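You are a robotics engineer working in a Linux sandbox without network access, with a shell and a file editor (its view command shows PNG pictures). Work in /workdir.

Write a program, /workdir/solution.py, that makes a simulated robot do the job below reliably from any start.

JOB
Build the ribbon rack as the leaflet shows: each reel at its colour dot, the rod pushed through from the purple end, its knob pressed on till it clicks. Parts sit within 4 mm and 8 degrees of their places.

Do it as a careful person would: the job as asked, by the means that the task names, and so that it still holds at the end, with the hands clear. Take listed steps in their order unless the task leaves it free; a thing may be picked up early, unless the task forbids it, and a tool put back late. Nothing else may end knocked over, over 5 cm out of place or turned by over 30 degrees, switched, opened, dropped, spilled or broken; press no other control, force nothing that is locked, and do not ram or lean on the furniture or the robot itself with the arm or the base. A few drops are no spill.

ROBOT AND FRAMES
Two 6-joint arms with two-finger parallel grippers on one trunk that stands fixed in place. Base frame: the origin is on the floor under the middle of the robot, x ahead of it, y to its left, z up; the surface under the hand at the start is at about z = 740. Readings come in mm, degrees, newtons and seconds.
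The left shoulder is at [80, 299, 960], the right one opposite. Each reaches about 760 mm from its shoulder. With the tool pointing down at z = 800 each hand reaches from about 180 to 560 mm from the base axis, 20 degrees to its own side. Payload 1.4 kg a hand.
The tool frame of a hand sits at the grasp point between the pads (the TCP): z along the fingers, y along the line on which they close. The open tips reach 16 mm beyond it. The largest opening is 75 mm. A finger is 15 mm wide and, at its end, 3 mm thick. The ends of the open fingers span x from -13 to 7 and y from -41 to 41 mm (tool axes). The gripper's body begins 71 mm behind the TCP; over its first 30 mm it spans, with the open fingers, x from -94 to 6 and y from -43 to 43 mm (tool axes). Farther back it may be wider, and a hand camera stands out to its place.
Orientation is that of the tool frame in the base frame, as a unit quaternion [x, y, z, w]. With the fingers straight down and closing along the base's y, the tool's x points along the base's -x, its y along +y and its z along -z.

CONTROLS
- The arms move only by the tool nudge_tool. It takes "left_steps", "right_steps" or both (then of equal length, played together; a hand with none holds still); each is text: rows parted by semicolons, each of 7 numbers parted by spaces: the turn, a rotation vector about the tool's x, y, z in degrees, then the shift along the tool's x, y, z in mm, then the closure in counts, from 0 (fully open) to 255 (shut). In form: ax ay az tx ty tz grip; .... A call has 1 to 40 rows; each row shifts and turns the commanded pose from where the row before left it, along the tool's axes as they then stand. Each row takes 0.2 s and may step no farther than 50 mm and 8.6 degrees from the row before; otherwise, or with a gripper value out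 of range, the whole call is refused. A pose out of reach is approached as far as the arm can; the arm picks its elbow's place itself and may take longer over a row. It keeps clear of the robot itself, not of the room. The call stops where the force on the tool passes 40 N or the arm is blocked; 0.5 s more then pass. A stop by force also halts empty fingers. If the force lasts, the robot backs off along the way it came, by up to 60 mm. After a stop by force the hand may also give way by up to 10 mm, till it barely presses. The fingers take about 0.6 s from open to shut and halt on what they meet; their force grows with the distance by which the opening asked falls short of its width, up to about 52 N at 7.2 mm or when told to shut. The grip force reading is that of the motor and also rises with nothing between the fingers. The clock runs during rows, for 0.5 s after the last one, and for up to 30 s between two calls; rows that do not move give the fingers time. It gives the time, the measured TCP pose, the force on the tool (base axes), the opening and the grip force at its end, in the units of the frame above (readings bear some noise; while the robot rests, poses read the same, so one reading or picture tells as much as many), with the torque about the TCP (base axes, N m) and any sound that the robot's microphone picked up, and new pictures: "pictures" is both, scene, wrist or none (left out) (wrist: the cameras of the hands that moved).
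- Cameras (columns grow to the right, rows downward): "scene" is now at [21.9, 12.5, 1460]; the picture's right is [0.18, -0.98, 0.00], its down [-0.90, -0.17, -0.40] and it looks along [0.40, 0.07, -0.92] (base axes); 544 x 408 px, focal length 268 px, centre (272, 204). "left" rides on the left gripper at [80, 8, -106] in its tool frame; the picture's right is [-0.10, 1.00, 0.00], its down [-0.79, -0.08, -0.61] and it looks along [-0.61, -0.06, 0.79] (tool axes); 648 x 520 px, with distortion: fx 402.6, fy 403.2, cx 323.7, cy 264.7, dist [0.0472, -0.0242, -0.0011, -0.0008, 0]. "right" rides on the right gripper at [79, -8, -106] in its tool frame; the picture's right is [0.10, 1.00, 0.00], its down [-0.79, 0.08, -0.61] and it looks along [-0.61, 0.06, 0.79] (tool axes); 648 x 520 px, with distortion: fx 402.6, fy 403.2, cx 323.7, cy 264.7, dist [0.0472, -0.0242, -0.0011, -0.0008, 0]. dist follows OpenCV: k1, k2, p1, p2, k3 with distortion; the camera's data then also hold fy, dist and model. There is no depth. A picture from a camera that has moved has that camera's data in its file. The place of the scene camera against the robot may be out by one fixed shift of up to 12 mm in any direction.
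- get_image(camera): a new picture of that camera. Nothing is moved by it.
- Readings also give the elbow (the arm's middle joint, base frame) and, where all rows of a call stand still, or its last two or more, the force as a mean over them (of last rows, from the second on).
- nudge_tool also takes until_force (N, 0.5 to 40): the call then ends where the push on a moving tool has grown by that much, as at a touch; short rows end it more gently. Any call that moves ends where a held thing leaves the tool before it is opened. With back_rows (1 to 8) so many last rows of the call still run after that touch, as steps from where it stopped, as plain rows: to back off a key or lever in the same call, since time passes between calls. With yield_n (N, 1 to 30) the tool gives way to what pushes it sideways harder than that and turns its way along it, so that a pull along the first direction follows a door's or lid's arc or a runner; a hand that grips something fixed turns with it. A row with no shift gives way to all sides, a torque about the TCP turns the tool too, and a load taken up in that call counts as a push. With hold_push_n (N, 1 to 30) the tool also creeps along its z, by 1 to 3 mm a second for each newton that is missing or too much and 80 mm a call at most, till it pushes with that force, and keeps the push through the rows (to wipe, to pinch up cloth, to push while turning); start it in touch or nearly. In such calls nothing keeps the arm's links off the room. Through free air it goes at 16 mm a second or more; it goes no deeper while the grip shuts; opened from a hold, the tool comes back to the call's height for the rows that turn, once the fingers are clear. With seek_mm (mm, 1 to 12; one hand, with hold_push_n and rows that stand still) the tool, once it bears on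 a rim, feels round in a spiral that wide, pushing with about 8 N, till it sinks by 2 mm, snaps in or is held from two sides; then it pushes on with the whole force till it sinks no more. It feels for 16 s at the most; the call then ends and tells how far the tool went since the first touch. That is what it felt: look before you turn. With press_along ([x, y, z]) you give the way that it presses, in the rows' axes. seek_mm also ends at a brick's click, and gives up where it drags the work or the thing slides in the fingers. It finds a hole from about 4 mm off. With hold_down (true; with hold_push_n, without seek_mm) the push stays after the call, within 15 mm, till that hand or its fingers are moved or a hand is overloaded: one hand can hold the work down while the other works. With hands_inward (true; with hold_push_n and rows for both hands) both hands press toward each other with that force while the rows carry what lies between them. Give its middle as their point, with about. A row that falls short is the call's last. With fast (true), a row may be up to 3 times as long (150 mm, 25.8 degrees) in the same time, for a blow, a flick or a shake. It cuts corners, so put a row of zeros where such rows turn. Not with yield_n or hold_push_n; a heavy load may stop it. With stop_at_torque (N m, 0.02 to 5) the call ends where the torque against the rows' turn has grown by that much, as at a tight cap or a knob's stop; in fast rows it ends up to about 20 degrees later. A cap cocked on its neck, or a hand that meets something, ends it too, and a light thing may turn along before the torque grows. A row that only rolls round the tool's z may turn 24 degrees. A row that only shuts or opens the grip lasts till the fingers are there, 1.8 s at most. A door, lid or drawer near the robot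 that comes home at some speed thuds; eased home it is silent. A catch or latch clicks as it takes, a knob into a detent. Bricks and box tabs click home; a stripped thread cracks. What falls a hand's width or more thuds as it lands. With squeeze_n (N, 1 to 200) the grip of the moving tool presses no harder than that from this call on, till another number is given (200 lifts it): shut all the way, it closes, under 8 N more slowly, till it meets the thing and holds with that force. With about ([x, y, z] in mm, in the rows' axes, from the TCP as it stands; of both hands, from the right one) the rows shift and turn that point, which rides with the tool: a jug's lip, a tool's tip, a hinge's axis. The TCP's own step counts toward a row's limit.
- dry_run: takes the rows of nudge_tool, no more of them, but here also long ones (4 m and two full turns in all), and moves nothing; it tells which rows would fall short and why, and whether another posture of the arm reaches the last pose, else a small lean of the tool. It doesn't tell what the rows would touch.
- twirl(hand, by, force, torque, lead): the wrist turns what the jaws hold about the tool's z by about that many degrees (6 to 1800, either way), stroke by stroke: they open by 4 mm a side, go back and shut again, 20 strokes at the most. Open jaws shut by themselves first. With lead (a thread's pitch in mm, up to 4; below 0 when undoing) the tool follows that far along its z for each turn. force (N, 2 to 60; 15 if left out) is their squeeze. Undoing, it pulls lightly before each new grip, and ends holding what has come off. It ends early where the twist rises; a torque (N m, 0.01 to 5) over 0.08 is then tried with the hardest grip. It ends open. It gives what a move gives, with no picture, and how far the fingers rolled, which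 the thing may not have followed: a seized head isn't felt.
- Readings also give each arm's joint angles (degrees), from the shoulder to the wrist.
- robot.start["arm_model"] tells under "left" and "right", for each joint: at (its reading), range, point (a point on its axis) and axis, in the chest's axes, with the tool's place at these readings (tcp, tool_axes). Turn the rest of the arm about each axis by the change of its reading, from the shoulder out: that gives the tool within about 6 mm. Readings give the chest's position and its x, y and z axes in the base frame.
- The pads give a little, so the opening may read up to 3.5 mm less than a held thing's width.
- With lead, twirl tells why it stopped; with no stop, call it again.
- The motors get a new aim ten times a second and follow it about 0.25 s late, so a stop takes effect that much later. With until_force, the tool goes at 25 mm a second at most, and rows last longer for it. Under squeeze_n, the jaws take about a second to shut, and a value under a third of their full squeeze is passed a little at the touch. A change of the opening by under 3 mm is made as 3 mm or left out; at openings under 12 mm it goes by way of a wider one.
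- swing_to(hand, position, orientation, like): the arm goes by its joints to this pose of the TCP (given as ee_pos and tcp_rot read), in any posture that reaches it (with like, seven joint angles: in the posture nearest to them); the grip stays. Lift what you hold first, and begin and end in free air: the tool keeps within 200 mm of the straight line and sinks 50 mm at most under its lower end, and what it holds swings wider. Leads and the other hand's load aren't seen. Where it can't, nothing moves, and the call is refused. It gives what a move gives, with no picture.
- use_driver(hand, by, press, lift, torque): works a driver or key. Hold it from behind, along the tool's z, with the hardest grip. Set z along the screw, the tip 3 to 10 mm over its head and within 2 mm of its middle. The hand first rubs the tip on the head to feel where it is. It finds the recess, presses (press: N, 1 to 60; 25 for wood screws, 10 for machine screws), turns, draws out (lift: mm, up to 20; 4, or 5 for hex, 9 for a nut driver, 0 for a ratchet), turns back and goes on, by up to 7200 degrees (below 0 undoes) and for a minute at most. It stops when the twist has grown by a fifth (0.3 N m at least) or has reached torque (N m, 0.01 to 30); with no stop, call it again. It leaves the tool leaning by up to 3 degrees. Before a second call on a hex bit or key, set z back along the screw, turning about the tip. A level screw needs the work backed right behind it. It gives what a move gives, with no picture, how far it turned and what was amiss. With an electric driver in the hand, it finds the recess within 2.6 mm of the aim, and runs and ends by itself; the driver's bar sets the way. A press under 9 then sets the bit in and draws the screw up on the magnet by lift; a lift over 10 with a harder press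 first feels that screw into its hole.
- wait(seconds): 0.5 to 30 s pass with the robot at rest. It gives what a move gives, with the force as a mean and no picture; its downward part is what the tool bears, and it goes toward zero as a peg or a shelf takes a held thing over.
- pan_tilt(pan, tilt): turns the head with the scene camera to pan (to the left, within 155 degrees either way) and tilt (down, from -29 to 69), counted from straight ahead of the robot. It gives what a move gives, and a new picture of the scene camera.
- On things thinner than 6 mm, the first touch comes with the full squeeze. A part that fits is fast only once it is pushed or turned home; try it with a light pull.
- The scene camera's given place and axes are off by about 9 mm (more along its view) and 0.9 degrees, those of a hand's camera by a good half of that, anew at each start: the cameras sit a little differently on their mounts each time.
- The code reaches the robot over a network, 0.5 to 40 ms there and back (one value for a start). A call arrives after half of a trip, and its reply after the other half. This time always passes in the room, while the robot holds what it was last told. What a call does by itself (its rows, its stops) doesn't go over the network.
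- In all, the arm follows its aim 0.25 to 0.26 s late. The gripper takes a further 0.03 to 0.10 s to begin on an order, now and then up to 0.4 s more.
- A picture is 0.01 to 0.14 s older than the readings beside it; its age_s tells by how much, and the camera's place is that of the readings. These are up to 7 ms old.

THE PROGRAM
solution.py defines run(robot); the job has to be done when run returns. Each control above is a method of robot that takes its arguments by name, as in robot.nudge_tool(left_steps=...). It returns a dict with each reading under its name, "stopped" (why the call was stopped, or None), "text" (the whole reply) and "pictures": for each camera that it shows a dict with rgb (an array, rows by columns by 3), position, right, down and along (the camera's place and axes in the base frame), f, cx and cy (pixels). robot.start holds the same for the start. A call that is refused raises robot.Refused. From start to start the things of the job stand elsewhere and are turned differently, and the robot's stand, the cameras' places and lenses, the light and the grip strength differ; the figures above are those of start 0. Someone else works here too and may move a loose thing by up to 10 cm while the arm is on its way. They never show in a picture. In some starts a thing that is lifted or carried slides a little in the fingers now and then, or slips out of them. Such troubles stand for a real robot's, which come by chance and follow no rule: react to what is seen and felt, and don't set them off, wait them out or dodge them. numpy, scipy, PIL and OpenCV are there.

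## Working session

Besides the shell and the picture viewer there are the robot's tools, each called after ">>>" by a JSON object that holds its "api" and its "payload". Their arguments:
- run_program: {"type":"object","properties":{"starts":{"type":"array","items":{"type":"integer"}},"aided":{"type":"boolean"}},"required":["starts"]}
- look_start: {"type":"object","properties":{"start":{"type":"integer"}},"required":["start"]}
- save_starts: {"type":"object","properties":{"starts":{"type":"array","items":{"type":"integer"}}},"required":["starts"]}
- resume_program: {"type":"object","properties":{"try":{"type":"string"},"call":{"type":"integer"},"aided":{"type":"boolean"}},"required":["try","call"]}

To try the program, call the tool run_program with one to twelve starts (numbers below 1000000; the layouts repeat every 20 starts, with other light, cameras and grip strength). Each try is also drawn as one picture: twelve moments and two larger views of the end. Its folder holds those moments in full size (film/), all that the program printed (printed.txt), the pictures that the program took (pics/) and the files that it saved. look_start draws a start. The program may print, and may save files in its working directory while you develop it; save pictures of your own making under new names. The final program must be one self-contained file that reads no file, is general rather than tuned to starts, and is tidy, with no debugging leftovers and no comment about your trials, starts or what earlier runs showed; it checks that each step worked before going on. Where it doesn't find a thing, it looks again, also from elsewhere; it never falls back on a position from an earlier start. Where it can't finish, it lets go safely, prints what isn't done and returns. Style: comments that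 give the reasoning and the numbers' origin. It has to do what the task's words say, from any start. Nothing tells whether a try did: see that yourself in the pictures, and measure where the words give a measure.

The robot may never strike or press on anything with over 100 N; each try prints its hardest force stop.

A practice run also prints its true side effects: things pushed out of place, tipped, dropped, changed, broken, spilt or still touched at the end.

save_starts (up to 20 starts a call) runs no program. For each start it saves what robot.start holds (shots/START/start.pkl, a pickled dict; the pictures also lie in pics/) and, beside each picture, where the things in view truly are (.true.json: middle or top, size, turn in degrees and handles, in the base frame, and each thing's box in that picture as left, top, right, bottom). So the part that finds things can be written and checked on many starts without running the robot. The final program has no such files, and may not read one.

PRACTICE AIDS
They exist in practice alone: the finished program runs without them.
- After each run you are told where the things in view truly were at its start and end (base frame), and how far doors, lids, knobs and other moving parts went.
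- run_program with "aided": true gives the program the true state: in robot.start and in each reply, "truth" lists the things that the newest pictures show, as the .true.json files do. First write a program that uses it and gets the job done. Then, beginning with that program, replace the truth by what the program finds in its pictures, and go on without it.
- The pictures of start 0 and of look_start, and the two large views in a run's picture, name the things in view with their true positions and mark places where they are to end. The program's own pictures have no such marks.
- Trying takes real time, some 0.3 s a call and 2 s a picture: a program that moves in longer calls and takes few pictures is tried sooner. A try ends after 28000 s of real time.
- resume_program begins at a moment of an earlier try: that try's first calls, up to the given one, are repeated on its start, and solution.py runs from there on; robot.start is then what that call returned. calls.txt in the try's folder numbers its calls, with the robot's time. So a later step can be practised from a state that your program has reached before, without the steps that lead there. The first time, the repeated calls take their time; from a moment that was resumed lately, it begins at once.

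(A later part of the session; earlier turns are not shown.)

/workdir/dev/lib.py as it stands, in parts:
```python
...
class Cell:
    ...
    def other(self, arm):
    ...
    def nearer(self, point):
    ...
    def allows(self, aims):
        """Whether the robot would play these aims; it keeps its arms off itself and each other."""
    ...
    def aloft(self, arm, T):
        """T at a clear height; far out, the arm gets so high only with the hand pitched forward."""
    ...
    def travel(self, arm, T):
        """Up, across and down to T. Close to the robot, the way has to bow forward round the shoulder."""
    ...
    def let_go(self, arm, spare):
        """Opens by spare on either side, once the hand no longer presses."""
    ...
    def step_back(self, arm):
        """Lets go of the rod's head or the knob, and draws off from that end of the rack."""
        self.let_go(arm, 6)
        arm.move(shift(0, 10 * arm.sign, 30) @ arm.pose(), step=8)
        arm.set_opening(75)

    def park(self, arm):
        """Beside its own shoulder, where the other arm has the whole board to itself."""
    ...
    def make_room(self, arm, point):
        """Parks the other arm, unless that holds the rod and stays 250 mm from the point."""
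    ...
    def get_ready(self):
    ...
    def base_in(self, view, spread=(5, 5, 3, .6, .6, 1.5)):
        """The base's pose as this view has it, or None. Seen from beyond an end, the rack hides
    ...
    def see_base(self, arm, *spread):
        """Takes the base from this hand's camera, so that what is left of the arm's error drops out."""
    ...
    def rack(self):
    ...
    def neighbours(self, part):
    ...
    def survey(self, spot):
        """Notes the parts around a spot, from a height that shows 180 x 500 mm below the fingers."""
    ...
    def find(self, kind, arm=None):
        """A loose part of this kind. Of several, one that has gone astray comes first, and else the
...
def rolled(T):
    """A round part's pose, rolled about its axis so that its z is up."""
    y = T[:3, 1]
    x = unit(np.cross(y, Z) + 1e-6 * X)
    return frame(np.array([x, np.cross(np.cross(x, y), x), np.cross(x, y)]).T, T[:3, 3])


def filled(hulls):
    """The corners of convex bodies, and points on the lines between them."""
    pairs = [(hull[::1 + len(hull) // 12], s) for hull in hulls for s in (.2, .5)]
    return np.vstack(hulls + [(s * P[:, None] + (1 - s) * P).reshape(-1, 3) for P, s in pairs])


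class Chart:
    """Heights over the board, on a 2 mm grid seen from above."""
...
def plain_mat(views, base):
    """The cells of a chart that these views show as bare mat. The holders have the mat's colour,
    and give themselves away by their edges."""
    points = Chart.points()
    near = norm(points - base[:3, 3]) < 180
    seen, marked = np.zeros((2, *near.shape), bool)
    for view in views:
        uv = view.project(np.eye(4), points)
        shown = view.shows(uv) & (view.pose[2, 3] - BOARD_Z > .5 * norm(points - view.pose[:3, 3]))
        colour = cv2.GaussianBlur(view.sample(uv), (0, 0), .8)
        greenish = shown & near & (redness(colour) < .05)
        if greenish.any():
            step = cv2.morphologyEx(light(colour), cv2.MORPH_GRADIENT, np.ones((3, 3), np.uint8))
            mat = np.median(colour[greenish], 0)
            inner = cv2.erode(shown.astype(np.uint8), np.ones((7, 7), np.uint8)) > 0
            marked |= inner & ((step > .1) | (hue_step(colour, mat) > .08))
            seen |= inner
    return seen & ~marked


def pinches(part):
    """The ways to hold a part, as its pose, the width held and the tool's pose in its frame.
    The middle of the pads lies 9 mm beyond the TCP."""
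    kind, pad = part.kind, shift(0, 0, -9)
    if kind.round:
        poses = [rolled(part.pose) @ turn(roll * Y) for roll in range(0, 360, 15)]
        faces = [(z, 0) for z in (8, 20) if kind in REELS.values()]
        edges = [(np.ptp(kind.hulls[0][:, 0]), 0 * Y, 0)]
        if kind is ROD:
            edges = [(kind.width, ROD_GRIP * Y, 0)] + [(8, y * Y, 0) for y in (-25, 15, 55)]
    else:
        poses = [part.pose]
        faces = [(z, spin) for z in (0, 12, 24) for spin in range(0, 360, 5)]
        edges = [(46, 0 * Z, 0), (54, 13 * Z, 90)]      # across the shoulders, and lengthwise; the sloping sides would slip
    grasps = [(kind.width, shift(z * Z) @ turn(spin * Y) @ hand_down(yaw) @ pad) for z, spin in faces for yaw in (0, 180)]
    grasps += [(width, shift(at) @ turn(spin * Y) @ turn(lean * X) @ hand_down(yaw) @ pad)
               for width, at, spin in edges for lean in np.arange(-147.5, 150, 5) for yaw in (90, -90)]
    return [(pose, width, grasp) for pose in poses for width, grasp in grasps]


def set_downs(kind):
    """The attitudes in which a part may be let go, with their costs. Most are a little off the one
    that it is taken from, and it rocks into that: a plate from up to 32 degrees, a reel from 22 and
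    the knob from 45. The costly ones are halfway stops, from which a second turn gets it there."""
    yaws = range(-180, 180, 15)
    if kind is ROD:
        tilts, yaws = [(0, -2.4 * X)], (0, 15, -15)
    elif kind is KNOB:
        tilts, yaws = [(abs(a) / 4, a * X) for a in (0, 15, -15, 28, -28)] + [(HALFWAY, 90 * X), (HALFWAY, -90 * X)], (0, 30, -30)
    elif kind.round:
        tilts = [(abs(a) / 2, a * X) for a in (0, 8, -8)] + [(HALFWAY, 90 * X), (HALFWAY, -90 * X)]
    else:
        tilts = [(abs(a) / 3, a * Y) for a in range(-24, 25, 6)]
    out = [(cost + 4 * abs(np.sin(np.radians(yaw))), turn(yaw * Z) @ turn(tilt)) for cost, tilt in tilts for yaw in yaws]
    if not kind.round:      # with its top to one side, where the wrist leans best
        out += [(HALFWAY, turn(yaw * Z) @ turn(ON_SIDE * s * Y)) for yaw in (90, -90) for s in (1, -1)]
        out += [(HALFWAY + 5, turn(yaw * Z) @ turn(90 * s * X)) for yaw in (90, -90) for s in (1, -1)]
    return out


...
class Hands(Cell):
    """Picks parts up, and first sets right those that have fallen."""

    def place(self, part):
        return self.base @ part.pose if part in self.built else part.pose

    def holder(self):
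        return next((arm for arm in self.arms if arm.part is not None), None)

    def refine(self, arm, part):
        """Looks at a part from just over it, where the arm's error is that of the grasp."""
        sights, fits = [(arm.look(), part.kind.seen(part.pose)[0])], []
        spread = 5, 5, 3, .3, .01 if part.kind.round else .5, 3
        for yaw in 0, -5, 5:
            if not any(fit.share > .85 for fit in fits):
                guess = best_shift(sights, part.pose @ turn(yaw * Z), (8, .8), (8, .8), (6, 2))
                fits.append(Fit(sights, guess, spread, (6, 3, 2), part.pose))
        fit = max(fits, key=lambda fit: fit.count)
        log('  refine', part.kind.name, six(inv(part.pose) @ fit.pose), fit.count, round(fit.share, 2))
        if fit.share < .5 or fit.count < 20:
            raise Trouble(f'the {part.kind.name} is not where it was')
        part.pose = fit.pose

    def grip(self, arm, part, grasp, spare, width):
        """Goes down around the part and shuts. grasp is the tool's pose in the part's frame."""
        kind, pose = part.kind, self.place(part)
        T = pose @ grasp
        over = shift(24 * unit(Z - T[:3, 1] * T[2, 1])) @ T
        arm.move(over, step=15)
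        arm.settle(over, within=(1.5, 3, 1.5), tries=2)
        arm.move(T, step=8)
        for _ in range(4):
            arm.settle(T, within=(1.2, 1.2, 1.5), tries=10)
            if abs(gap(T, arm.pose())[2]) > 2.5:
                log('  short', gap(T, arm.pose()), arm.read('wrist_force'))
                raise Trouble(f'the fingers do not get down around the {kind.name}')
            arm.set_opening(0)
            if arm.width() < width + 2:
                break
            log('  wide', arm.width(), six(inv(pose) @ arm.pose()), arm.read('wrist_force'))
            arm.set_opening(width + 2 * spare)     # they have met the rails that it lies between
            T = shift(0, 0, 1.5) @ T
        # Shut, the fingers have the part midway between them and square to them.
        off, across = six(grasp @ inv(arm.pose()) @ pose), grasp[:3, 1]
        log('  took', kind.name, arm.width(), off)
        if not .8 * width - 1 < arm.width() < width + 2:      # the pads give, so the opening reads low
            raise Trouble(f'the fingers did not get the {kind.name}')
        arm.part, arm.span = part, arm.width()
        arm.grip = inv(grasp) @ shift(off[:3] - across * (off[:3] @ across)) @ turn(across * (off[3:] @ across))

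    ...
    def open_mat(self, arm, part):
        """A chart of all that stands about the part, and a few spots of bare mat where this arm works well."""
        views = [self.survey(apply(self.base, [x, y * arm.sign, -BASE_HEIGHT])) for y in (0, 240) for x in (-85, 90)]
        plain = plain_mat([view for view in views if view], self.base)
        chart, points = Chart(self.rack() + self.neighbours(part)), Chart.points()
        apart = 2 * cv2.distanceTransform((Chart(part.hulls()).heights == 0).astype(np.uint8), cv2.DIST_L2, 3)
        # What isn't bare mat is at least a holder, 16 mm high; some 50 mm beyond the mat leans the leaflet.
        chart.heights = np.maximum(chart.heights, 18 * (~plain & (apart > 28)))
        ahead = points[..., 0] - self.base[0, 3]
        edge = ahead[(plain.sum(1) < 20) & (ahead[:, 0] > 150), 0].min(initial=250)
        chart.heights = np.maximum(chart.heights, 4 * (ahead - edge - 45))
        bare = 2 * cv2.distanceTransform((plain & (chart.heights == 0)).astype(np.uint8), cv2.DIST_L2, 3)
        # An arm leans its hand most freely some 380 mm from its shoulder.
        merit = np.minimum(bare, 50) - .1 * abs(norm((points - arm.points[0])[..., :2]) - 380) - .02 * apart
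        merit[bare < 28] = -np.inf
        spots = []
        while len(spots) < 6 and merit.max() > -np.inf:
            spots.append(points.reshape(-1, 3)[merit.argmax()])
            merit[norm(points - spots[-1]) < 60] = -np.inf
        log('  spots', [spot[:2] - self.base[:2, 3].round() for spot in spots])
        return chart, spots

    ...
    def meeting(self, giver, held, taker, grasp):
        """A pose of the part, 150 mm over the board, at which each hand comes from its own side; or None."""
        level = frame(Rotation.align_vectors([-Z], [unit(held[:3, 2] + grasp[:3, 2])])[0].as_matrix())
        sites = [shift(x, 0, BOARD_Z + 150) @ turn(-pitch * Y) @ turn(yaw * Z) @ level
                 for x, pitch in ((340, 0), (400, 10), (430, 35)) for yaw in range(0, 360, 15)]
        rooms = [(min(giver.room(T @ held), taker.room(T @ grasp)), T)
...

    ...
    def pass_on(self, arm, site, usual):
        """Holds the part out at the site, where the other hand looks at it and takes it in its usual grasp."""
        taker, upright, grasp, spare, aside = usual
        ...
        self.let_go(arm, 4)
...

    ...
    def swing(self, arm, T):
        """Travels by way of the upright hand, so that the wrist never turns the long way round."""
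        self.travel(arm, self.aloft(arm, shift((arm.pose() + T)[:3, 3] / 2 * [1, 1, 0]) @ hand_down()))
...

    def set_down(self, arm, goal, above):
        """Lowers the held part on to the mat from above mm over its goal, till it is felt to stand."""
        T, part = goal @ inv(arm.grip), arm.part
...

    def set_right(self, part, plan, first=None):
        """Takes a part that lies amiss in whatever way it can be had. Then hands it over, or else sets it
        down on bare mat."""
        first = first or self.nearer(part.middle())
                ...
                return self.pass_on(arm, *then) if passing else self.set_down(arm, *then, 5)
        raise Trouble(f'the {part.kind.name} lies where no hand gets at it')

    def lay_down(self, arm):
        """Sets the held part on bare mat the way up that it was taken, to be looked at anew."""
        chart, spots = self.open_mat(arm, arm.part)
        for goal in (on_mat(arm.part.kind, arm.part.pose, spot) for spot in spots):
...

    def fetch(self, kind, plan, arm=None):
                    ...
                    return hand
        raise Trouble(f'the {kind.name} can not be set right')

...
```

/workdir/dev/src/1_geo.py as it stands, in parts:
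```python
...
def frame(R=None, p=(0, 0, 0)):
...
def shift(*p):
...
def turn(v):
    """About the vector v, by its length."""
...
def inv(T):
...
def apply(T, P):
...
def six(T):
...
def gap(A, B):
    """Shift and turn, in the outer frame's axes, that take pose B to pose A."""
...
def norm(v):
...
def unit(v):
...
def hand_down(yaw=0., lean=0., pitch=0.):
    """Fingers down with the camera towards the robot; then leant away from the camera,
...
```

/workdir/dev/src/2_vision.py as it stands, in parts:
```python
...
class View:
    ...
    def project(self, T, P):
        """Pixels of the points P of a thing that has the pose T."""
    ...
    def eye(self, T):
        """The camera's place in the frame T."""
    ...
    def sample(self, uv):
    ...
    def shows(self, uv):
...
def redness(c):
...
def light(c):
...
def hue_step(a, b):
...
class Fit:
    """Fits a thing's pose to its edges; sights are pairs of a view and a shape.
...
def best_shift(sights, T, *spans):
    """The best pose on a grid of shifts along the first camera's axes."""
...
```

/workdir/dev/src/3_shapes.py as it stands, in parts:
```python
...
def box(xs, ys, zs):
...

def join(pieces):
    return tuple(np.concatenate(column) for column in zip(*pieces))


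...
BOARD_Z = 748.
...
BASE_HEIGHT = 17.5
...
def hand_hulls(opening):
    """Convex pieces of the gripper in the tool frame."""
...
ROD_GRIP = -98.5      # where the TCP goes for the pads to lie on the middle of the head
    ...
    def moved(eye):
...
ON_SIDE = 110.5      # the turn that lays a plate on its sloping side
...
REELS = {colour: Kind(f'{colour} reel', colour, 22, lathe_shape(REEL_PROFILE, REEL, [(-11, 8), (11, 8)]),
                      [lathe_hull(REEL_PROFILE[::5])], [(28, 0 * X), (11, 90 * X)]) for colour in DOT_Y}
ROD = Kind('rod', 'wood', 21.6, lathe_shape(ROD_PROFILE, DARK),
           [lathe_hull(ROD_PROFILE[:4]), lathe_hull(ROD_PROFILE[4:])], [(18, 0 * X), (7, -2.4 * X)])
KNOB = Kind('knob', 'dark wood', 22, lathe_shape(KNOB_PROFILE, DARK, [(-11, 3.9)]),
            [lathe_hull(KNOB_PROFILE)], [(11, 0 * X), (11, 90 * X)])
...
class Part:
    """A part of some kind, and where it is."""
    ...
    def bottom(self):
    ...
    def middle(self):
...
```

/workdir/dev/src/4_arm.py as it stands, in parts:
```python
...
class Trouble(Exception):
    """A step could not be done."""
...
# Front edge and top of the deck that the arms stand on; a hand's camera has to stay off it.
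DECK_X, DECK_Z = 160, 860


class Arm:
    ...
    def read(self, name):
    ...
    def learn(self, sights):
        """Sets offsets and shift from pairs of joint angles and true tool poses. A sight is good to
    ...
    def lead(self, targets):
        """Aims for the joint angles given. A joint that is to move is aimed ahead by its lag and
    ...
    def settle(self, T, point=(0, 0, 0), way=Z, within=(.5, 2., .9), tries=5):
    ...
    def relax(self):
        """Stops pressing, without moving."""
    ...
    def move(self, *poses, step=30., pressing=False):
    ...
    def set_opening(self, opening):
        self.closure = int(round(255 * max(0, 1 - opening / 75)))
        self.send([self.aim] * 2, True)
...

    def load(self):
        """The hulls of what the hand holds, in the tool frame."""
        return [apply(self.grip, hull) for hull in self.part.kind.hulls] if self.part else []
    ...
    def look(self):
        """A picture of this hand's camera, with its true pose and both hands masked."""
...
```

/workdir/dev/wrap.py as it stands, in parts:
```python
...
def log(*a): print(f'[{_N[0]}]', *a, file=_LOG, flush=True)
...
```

```bash
cd /workdir; python - <<'P'
import sys; sys.path.insert(0,'dev'); from ed import sub
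sub(1,'import contextlib\nimport copy\n','import collections\nimport contextlib\nimport copy\n')
# ---- 6
sub(6,'''END_ON = (3, 1, 2, .5, .5, 1)     # the base's spread from beyond an end, where y can hardly be seen
''','''# How far the base may seem to have moved between two looks: what is left of the arm's error.
ANY_SIDE = (5, 5, 3, .6, .6, 1.5)
END_ON = (3, 1, 2, .5, .5, 1)     # from beyond an end, where y can hardly be seen
''')
sub(6,"def base_in(self, view, spread=(5, 5, 3, .6, .6, 1.5)):","def base_in(self, view, spread=ANY_SIDE):")
sub(6,"def see_base(self, arm, *spread):","def see_base(self, arm, spread=ANY_SIDE):")
sub(6,"base = self.base_in(view, *spread)","base = self.base_in(view, spread)")
sub(6,'''        """Plays the joint aims of one or both arms."""
''','''        """Plays the joint aims of one or both arms, 40 rows a call. pressing tells that a hand may be
        in touch, so that its joints' lag says nothing of their friction."""
''')
sub(6,'''                raise Trouble(str(refusal))
''','''                raise Trouble(str(refusal)) from None
''')
sub(6,'''        return 'short' not in self.robot.dry_run(**steps)['text']
''','''        try:
            return 'short' not in self.robot.dry_run(**steps)['text']
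        except self.robot.Refused:
            return False
''')
sub(6,'''        """16 mm over all that stands on the board: the arms may sag by 10 mm on their way."""
''','''        """16 mm over all that stands on the board, as the arms may sag by 10 mm on their way.
        Plates top out at 58 mm, and reels at 54 mm over the base."""
''')
sub(6,'''        """Looks at the target, turned by yaw towards the arm's own side; None if it can't get there."""
''','''        """A view of the target, with the hand turned by yaw to its own side; None if it can't get there."""
''')
sub(6,'''    def get_ready(self):
''','''    def get_ready(self):
        """Finds the cameras' mounts, the base, and the arms' offsets."""
''')
sub(6,"miss = arm.learn(sights)","arm.learn(sights)")
sub(6,"log('cal', len(sights), abs(miss[:-9]).reshape(-1, 6).max(1), arm.offsets, arm.moved, arm.gains)","log('cal', len(sights), arm.offsets, arm.moved, arm.gains)")
sub(6,'''        """Looks at the base from all sides that the arm will work from."""
''','''        """Looks at the base from all sides that the arm will work from. Each sight gives six numbers
        for the nine unknowns, so four leave enough to spare."""
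''')
sub(6,'''        """The spots lie half a view apart and cover what both arms reach."""
''','''        """The base's pose, by finder. The spots lie half a view apart and cover what both arms reach."""
''')
sub(6,'''        """Takes the base from this hand's camera, so that what is left of the arm's error drops out."""
''','''        """Takes the base from this hand's camera, so that what is left of the arm's error drops out.
        That error stays under 15 mm; more means that the base has been moved."""
''')
sub(6,'''        """The part as close views from different sides have it, or None if it isn't there.
''','''        """The part as close views from different sides have it, or None if it isn't lying there.
''')
sub(6,'''    def neighbours(self, part):
''','''    def neighbours(self, part):
        """The hulls of the other loose parts; what was noted within 35 mm is the part itself."""
''')
sub(6,'''        spots = []
        for xs, ys in ((-50''','''        spots = []      # about the base, less than a view apart
        for xs, ys in ((-50''')
P
cat > dev/src/6b_hands.py <<'EOF'
# ---------------------------------------------------------------- taking hold

# How a part is taken in the usual way: the part's pose, the tool's pose in the part's frame, what the
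# fingers open by on either side, and the shift from which the camera sees the part past them.
Plan = collections.namedtuple('Plan', 'arm pose grasp spare aside')
# How a fallen part is to be had; width is what the fingers span.
Pick = collections.namedtuple('Pick', 'pose width grasp spare')

# Merits and costs count like millimetres of clearance.
HALFWAY = 50      # the cost of a set-down that needs a second turn: more than any that doesn't


def rolled(T):
    """A round part's pose, rolled about its axis so that its z is up."""
    y = T[:3, 1]
    x = unit(np.cross(y, Z) + 1e-6 * X)
    return frame(np.array([x, np.cross(np.cross(x, y), x), np.cross(x, y)]).T, T[:3, 3])


def filled(hulls):
    """The corners of convex bodies, and points on the lines between them."""
    pairs = [(hull[::1 + len(hull) // 12], s) for hull in hulls for s in (.2, .5)]
    return np.vstack(hulls + [(s * P[:, None] + (1 - s) * P).reshape(-1, 3) for P, s in pairs])


class Chart:
    """Heights over the board, on a 2 mm grid seen from above that covers both arms' reach."""

    def __init__(self, hulls):
        self.heights = np.zeros((400, 500), np.float32)
        for hull in sorted(hulls, key=lambda hull: hull[:, 2].max()):
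            corners = np.c_[self.cells(hull)[::-1]].astype(np.int32)
            cv2.fillConvexPoly(self.heights, cv2.convexHull(corners), float(hull[:, 2].max() - BOARD_Z))

    @staticmethod
    def cells(P):
        return np.round(P[:, 0] / 2).astype(int).clip(0, 399), np.round(P[:, 1] / 2 + 250).astype(int).clip(0, 499)

    @staticmethod
    def points():
        x, y = np.mgrid[0:800:2, -500:500:2]
        return np.stack([x, y, np.full(x.shape, BOARD_Z)], -1)

    @staticmethod
    def depth_in(cells):
        """How many mm each of these cells lies from their border."""
        return 2 * cv2.distanceTransform(cells.astype(np.uint8), cv2.DIST_L2, 3)

    def clearance(self, P):
        return (P[:, 2] - BOARD_Z - self.heights[self.cells(P)]).min()


def plain_mat(views, base):
    """The cells of a chart that these views show as bare mat. The holders have the mat's colour,
    and give themselves away by their edges: steps of a tenth, where grain makes a third of that."""
    points = Chart.points()
    near = norm(points - base[:3, 3]) < 180
    seen, marked = np.zeros((2, *near.shape), bool)
    for view in views:
        uv = view.project(np.eye(4), points)
        shown = view.shows(uv) & (view.pose[2, 3] - BOARD_Z > .5 * norm(points - view.pose[:3, 3]))
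        colour = cv2.GaussianBlur(view.sample(uv), (0, 0), .8)
        greenish = shown & near & (redness(colour) < .05)
        if greenish.any():
            step = cv2.morphologyEx(light(colour), cv2.MORPH_GRADIENT, np.ones((3, 3), np.uint8))
            mat = np.median(colour[greenish], 0)
            inner = cv2.erode(shown.astype(np.uint8), np.ones((7, 7), np.uint8)) > 0
            marked |= inner & ((step > .1) | (hue_step(colour, mat) > .08))
            seen |= inner
    return seen & ~marked


def pinches(part):
    """The ways to hold a part, as its pose, the width held and the tool's pose in its frame.
    The middle of the pads lies 9 mm beyond the TCP."""
    kind, pad = part.kind, shift(0, 0, -9)
    if kind.round:
        poses = [rolled(part.pose) @ turn(roll * Y) for roll in range(0, 360, 15)]
        faces = [(z, 0) for z in (8, 20) if kind in REELS.values()]
        edges = [(np.ptp(kind.hulls[0][:, 0]), 0 * Y, 0)]
        if kind is ROD:
            edges = [(kind.width, ROD_GRIP * Y, 0)] + [(8, y * Y, 0) for y in (-25, 15, 55)]
    else:
        poses = [part.pose]
        faces = [(z, spin) for z in (0, 12, 24) for spin in range(0, 360, 5)]
        edges = [(46, 0 * Z, 0), (54, 13 * Z, 90)]      # across the shoulders, or lengthwise; its sides would slip
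    grasps = [(kind.width, shift(z * Z) @ turn(spin * Y) @ hand_down(yaw) @ pad)
              for z, spin in faces for yaw in (0, 180)]
    grasps += [(width, shift(at) @ turn(spin * Y) @ turn(lean * X) @ hand_down(yaw) @ pad)
               for width, at, spin in edges for lean in np.arange(-147.5, 150, 5) for yaw in (90, -90)]
    return [(pose, width, grasp) for pose in poses for width, grasp in grasps]


def set_downs(kind):
    """The attitudes in which a part may be let go, with their costs. Most are a little off the one
    that it is taken from, and it rocks into that: by their shapes, a plate from up to 32 degrees, a reel
    from 22 and the knob from 45. The costly ones are halfway stops, from which a second turn gets it there."""
    yaws, flat = range(-180, 180, 15), [(HALFWAY, 90 * X), (HALFWAY, -90 * X)]
    if kind is ROD:
        tilts, yaws = [(0, -2.4 * X)], (0, 15, -15)
    elif kind is KNOB:
        tilts, yaws = [(abs(a) / 4, a * X) for a in (0, 15, -15, 28, -28)] + flat, (0, 30, -30)
    elif kind.round:
        tilts = [(abs(a) / 2, a * X) for a in (0, 8, -8)] + flat
    else:
        tilts = [(abs(a) / 3, a * Y) for a in range(-24, 25, 6)]
    out = [(cost + 4 * abs(np.sin(np.radians(yaw))), turn(yaw * Z) @ turn(tilt))
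           for cost, tilt in tilts for yaw in yaws]
    if not kind.round:      # with its top to one side, where the wrist leans best
        out += [(HALFWAY, turn(yaw * Z) @ turn(ON_SIDE * s * Y)) for yaw in (90, -90) for s in (1, -1)]
        out += [(HALFWAY + 5, turn(yaw * Z) @ turn(90 * s * X)) for yaw in (90, -90) for s in (1, -1)]
    return out


def on_mat(kind, attitude, spot):
    """The pose in which a part of this attitude touches the mat, with its middle over the spot."""
    part = Part(kind, frame(attitude[:3, :3]))
    return shift(*(spot - part.middle())[:2], BOARD_Z - part.bottom()) @ part.pose


class Hands(Cell):
    """Picks parts up, and first sets right those that have fallen.
    A planner gives the Plan for a part as it lies, or None if it can't be taken so."""

    def place(self, part):
        return self.base @ part.pose if part in self.built else part.pose

    def holder(self):
        return next((arm for arm in self.arms if arm.part is not None), None)

    def refine(self, arm, part):
        """Looks at a part from just over it, where the arm's error is that of the grasp."""
        sights, fits = [(arm.look(), part.kind.seen(part.pose)[0])], []
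        spread = 5, 5, 3, .3, .01 if part.kind.round else .5, 3
        for yaw in 0, -5, 5:
            if not any(fit.share > .85 for fit in fits):
                guess = best_shift(sights, part.pose @ turn(yaw * Z), (8, .8), (8, .8), (6, 2))
                fits.append(Fit(sights, guess, spread, (6, 3, 2), part.pose))
        fit = max(fits, key=lambda fit: fit.count)
        log('  refine', part.kind.name, six(inv(part.pose) @ fit.pose), fit.count, round(fit.share, 2))
        if fit.share < .5 or fit.count < 20:
            raise Trouble(f'the {part.kind.name} is not where it was')
        part.pose = fit.pose

    def grip(self, arm, part, grasp, spare, width, short=2.5):
        """Goes down around the part and shuts. It may end short mm too high; a finger that has
        landed on even the thinnest part ends 5 mm too high."""
        kind, pose = part.kind, self.place(part)
        T = pose @ grasp
        over = shift(24 * unit(Z - T[:3, 1] * T[2, 1])) @ T      # the tips are 16 mm long
        arm.move(over, step=15)
        arm.settle(over, within=(1.5, 3, 1.5), tries=2)
        arm.move(T, step=8)
        for _ in range(4):
            arm.settle(T, within=(1.2, 1.2, 1.5), tries=10)
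            if abs(gap(T, arm.pose())[2]) > short:
                log('  short', gap(T, arm.pose()), arm.read('wrist_force'))
                raise Trouble(f'the fingers do not get down around the {kind.name}')
            if gap(arm.pose(), T)[2] > 2.5:
                arm.relax()
            arm.set_opening(0)
            if arm.width() < width + 2:
                break
            log('  wide', arm.width(), six(inv(pose) @ arm.pose()), arm.read('wrist_force'))
            arm.set_opening(width + 2 * spare)     # they have met the rails that it lies between
            T = shift(0, 0, 1.5) @ T
        # Shut, the fingers have the part midway between them and square to them.
        off, across = six(grasp @ inv(arm.pose()) @ pose), grasp[:3, 1]
        log('  took', kind.name, arm.width(), off)
        if not .8 * width - 1 < arm.width() < width + 2:      # the pads give, so the opening reads low
            raise Trouble(f'the fingers did not get the {kind.name}')
        arm.part, arm.span = part, arm.width()
        arm.grip = inv(grasp) @ shift(off[:3] - across * (off[:3] @ across)) @ turn(across * (off[3:] @ across))

    def take(self, part, plan):
        """Picks a part up, from the board or from the rack."""
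        arm = plan.arm
        self.make_room(arm, self.place(part)[:3, 3])
        arm.set_opening(part.kind.width + 2 * plan.spare)
        self.travel(arm, self.place(part) @ shift(plan.aside) @ plan.grasp)
        if part in self.built:
            self.see_base(arm)
        else:
            self.refine(arm, part)
        self.grip(arm, part, plan.grasp, plan.spare, part.kind.width)
        if part in self.built:
            self.built.remove(part)
            part.pose = self.base @ part.pose
        arm.move(shift(0, 0, 20) @ arm.pose(), step=5)      # slowly, till the tab is out of its slot

    def with_room(self, kind, plans):
        """The first of these plans that keeps the hand off the board and the rack."""
        chart = Chart(self.rack())
        for plan in filter(None, plans):
            hand = np.vstack(plan.arm.points_at(kind.width + 2 * plan.spare))
            if chart.clearance(apply(plan.pose @ plan.grasp, hand)) > 0:
                return plan
        return None

    def fetch(self, kind, planner, arm=None):
        """Finds and takes a part of this kind, and gives the arm that then holds it."""
        for _ in range(4):
            part = self.find(kind, arm)
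            plan = planner(part)
            if plan and not self.awkward:
                part.pose = plan.pose
                self.take(part, plan)
            else:
                self.awkward = False
                self.set_right(part, planner, arm)
            for hand in self.arms:
                if hand.part is not None and hand.part.kind is kind:
                    self.astray, self.left.failed, self.right.failed = False, [], []
                    return hand
        raise Trouble(f'the {kind.name} can not be set right')

    # -- parts that have fallen

    def open_mat(self, arm, part):
        """A chart of all that stands about the part, and a few spots of bare mat where this arm works well."""
        views = [self.survey(apply(self.base, [x, y * arm.sign, -BASE_HEIGHT])) for y in (0, 240) for x in (-85, 90)]
        plain = plain_mat([view for view in views if view], self.base)
        chart, points = Chart(self.rack() + self.neighbours(part)), Chart.points()
        apart = Chart.depth_in(Chart(part.hulls()).heights == 0)
        # Beyond the part and its shadow, what isn't bare mat is at least a holder, 16 mm high.
        chart.heights = np.maximum(chart.heights, 18 * (~plain & (apart > 28)))
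        # Some 45 mm beyond the mat's far edge the leaflet rises, leaning back by 1 in 4.
        ahead = points[..., 0] - self.base[0, 3]
        edge = ahead[(plain.sum(1) < 20) & (ahead[:, 0] > 150), 0].min(initial=250)
        chart.heights = np.maximum(chart.heights, 4 * (ahead - edge - 45))
        # A part needs 28 mm all round, and an arm leans its hand most freely some 380 mm from its shoulder.
        bare = Chart.depth_in(plain & (chart.heights == 0))
        merit = np.minimum(bare, 50) - .1 * abs(norm((points - arm.points[0])[..., :2]) - 380) - .02 * apart
        merit[bare < 28] = -np.inf
        spots = []
        while len(spots) < 6 and merit.max() > -np.inf:
            spots.append(points.reshape(-1, 3)[merit.argmax()])
            merit[norm(points - spots[-1]) < 60] = -np.inf
        log('  spots', [spot[:2] - self.base[:2, 3].round() for spot in spots])
        return chart, spots

    def gets_to(self, arm, T):
        """False near a pose that has failed. Within 280 mm, the robot is asked if its body is in the way."""
        if any(norm(gap(T, failed)) < 20 for failed in arm.failed):
            return False
        with contextlib.suppress(OutOfReach):
            way = [self.aloft(arm, shift(T[:3, 3] * [0, 1, 0] + 330 * X) @ hand_down()), self.aloft(arm, T), T]
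            if T[0, 3] > 280 or self.allows({arm: arm.lead(arm.plan(way, 30))}):
                return True
        arm.failed.append(T)
        return False

    def picks(self, arm, part, chart):
        """The picks that the hand has room for, with their merits. The fingers point down within
        60 degrees, close within 49 of level, and may stay up to 10 mm high to keep off the board."""
        hand, floor = functools.cache(arm.points_at), max(BOARD_Z, part.bottom() - 3) + .5
        for pose, width, grasp in pinches(part):
            T = pose @ grasp
            if T[2, 2] > -.5 or abs(T[2, 1]) > .75:
                continue
            for spare in 8, 3:
                tips, rest = hand(width + 2 * spare)
                raised = shift(0, 0, max(0, floor - apply(T, tips)[:, 2].min())) @ T
                clear = chart.clearance(apply(raised, rest))
                if (raised[2, 3] < T[2, 3] + 10 and clear > 1 and chart.clearance(apply(raised, tips)) > 0
                        and arm.room(raised) > 3):
                    merit = min(clear, 10) + spare / 2 - 10 * abs(T[2, 1]) - 8 * T[2, 2]
                    yield merit, Pick(pose, width, inv(pose) @ raised, spare)
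                    break

    def meeting(self, giver, held, taker, grasp):
        """A pose of the part, 150 mm over the board, at which each hand comes from its own side; or None."""
        level = frame(Rotation.align_vectors([-Z], [unit(held[:3, 2] + grasp[:3, 2])])[0].as_matrix())
        sites = [shift(x, 0, BOARD_Z + 150) @ turn(-pitch * Y) @ turn(yaw * Z) @ level
                 for x, pitch in ((340, 0), (400, 10), (430, 35)) for yaw in range(0, 360, 15)]
        rooms = [(min(giver.room(T @ held), taker.room(T @ grasp)), T)
                 for T in sites if (T @ grasp)[1, 2] * giver.sign > .4]
        room, site = max(rooms, key=lambda each: each[0], default=(0, None))
        return site if room > 10 else None

    def plan_pass(self, arm, part, chart, planner):
        """The best pick that stays 5 mm clear of the other hand's usual grasp, where the two hands
        meet, and the plan of that grasp; or None. Rod and knob have no room for two hands."""
        kind, taker = part.kind, self.other(arm)
        usual = planner(Part(kind, shift(self.base[:3, 3] * [1, 1, 0] + 170 * taker.sign * Y) @ kind.rests[0]))
        if kind in (ROD, KNOB) or not usual:
            return None
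        solids = [ConvexHull(apply(T, piece)).equations for T in (usual.grasp, shift(usual.aside) @ usual.grasp)
                  for piece in taker.pieces_at(kind.width + 2 * usual.spare)]
        for _, pick in sorted(self.picks(arm, part, chart), key=lambda each: -each[0]):
            for flip in turn(0 * Z), turn(180 * Z):
                held = flip @ pick.grasp
                hand = apply(held, np.vstack(arm.points_at(pick.width + 8)))
                if all((hand @ solid[:, :3].T + solid[:, 3]).max(1).min() > 5 for solid in solids):
                    site = self.meeting(arm, held, taker, usual.grasp)
                    if site is not None and self.gets_to(arm, pick.pose @ pick.grasp):
                        log('  pass', arm.side, pick.width, pick.spare, six(site), (pick.pose @ pick.grasp)[:3, 2])
                        return pick._replace(pose=pick.pose @ flip, grasp=held), site, usual
        return None

    def pass_on(self, arm, site, usual):
        """Holds the part out at the site, where the other hand looks at it and takes it in its usual grasp."""
        taker, upright, grasp, spare, aside = usual
        self.swing(arm, site @ inv(arm.grip))
        part = Part(arm.part.kind, arm.pose() @ arm.grip)
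        taker.set_opening(part.kind.width + 2 * spare)
        self.travel(taker, part.pose @ shift(1.6 * np.array(aside)) @ grasp)
        taker.way_out = taker.pose()
        taker.move(part.pose @ shift(aside) @ grasp, step=12)
        with contextlib.suppress(Trouble):      # where the giver hides it, the readings will do, to about 2 mm
            self.refine(taker, part)
        self.grip(taker, part, grasp, spare, part.kind.width)
        taker.way_out, part.pose, self.astray = None, upright, False
        self.let_go(arm, 4)
        arm.move(arm.pose() @ shift(0, 0, -60), step=10)
        self.park(arm)
        arm.set_opening(FULL_OPENING)

    def plan_turn(self, arm, part, chart, spots, planner, dearest=np.inf):
        """The best pick and the pose to let the part go in, such that it can then be taken, at once
        or after a second turn; or None."""
        kind, points = part.kind, filled(part.kind.hulls)
        goals = [(cost + n, on_mat(kind, T, spot)) for cost, T in set_downs(kind) for n, spot in enumerate(spots)]
        goals = [(cost, goal) for cost, goal in goals if cost < dearest and chart.clearance(apply(goal, points)) > -1]

        @functools.cache
        def leads_on(n):
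            cost, goal = goals[n]
            if cost >= HALFWAY:
                return (self.plan_pass(arm, Part(kind, goal), chart, planner)
                        or self.plan_turn(arm, Part(kind, goal), chart, spots, planner, HALFWAY))
            return planner(Part(kind, shift(goal[:3, 3]) @ turn(np.degrees(np.arctan2(-goal[0, 1], goal[1, 1])) * Z)))

        options = []
        for merit, pick in self.picks(arm, part, chart):
            hand = np.vstack(arm.points_at(pick.width + 8))
            for n, (cost, goal) in enumerate(goals):
                T = goal @ pick.grasp
                # At a halfway stop the tips may touch down first; the part then sinks the last 6 mm.
                if T[2, 2] < -.5 and (clear := chart.clearance(apply(T, hand))) > -6 * (cost >= HALFWAY):
                    options.append((merit + min(clear, 8) - 8 * T[2, 2] - cost, n, pick, max(0, -clear)))
        options.sort(key=lambda option: -option[0])
        # Reach takes long to reckon, so of the direct ways only the best 1500 are tried.
        for _, n, pick, up in options[:1500] + [each for each in options[1500:] if goals[each[1]][0] >= HALFWAY]:
            goal = shift(0, 0, up) @ goals[n][1]
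            T = goal @ pick.grasp
            if (arm.room(T) > 3 and arm.room(self.raised(arm, T)) > 3 and leads_on(n)
                    and self.gets_to(arm, pick.pose @ pick.grasp) and self.gets_to(arm, T)):
                log('  turn', arm.side, round(goals[n][0], 1), pick.width, pick.spare, six(inv(self.base) @ goal), (pick.pose @ pick.grasp)[:3, 2], T[:3, 2])
                return pick, goal
        return None

    def swing(self, arm, T):
        """Travels by way of the upright hand, so that the wrist never turns the long way round."""
        self.travel(arm, self.aloft(arm, shift((arm.pose() + T)[:3, 3] / 2 * [1, 1, 0]) @ hand_down()))
        self.travel(arm, T)

    def set_down(self, arm, goal, above=5):
        """Lowers the held part on to the mat from above mm over its goal, till it is felt to stand."""
        T, part = goal @ inv(arm.grip), arm.part
        self.swing(arm, shift(0, 0, above + 8) @ T)
        arm.settle(shift(0, 0, above) @ T, within=(3, 2, 1.2))
        free = arm.read('wrist_force')[2]
        for height in range(above - 3, -8, -3):
            arm.move(shift(0, 0, height) @ T, pressing=True)
            log('  down', height, gap(arm.pose(), T), arm.read('wrist_force'))
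            if arm.read('wrist_force')[2] > max(free, 0) + 2:      # about what a step of 3 mm brings in touch
                break
        self.let_go(arm, 4)
        arm.move(shift(0, 0, 45) @ arm.pose(), step=8)
        arm.set_opening(FULL_OPENING)
        self.swing(arm, self.aloft(arm, shift(goal[:3, 3]) @ hand_down()))
        part.pose, self.lost_at, self.astray = goal, goal[:3, 3], True
        self.loose.append(part)

    def set_right(self, part, planner, first=None):
        """Takes a part that lies amiss in whatever way it can be had. Then hands it over, or else sets it
        down on bare mat."""
        first = first or self.nearer(part.middle())
        for arm in first, self.other(first):
            chart, spots = self.open_mat(arm, part)
            self.park(self.other(arm))
            passing = self.plan_pass(arm, part, chart, planner)
            option = passing or self.plan_turn(arm, part, chart, spots, planner)
            if option:
                (part.pose, width, grasp, spare), *then = option
                arm.set_opening(width + 2 * spare)
                arm.failed.append(part.pose @ grasp)       # unless it gets past the grip
                self.swing(arm, shift(0, 0, 35) @ part.pose @ grasp)
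                self.grip(arm, part, grasp, spare, width, short=4.5)
                arm.failed.pop()
                self.astray = True      # in this grasp it is of no use
                arm.move(shift(0, 0, 20) @ arm.pose(), step=5)
                (self.pass_on if passing else self.set_down)(arm, *then)
                return
        raise Trouble(f'the {part.kind.name} lies where no hand gets at it')

    def lay_down(self, arm):
        """Sets the held part on bare mat the way up that it was taken, to be looked at anew.
        It may have slid in the fingers, so the mat is felt for from 12 mm higher than usual."""
        chart, spots = self.open_mat(arm, arm.part)
        for goal in (on_mat(arm.part.kind, arm.part.pose, spot) for spot in spots):
            T = goal @ inv(arm.grip)
            points = np.vstack([*arm.points_at(arm.width() + 8), filled(arm.load())])
            if arm.room(T) > 3 and chart.clearance(apply(T, points)) > -2:
                self.park(self.other(arm))
                self.set_down(arm, goal, 17)
                return

EOF
python - <<'P'
import sys,re; sys.path.insert(0,'dev'); from ed import sub
# filled() moves to the shapes, the hand's pieces to the arm
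f='''def filled(hulls):
    """The corners of convex bodies, and points on the lines between them."""
    pairs = [(hull[::1 + len(hull) // 12], s) for hull in hulls for s in (.2, .5)]
    return np.vstack(hulls + [(s * P[:, None] + (1 - s) * P).reshape(-1, 3) for P, s in pairs])


'''
sub('h',f,'')
sub(3,'def join(pieces):',f+'def join(pieces):')
sub(4,'''    def load(self):
''','''    def pieces_at(self, opening):
        """The hand's convex pieces: the two fingers' ends first, then their roots, body, camera and wrist."""
        hulls = hand_hulls(opening)
        body, wrist = box((6, -94), (-55, 55), (-71, -101)), box((0, -90), (-45, 45), (-100, -220))
        return hulls[0:4:2] + hulls[1:4:2] + [body, apply(self.mount, box((-22, 22), (-22, 22), (-25, 3))), wrist]

    def points_at(self, opening):
        """Points of the fingers' ends, and of all that lies behind them."""
        pieces = self.pieces_at(opening)
        return filled(pieces[:2]), filled(pieces[2:])

    def load(self):
''')
sub(4,'''DECK_X, DECK_Z = 160, 860
''','''DECK_X, DECK_Z = 160, 860
FULL_OPENING = 75
''')
sub(4,'1 - opening / 75','1 - opening / FULL_OPENING')
for k in '6_cell','7_job':
    p=f'dev/src/{k}.py'; s=open(p).read().replace('set_opening(75)','set_opening(FULL_OPENING)'); open(p,'w').write(s)
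P
```

```text
(no output)
```

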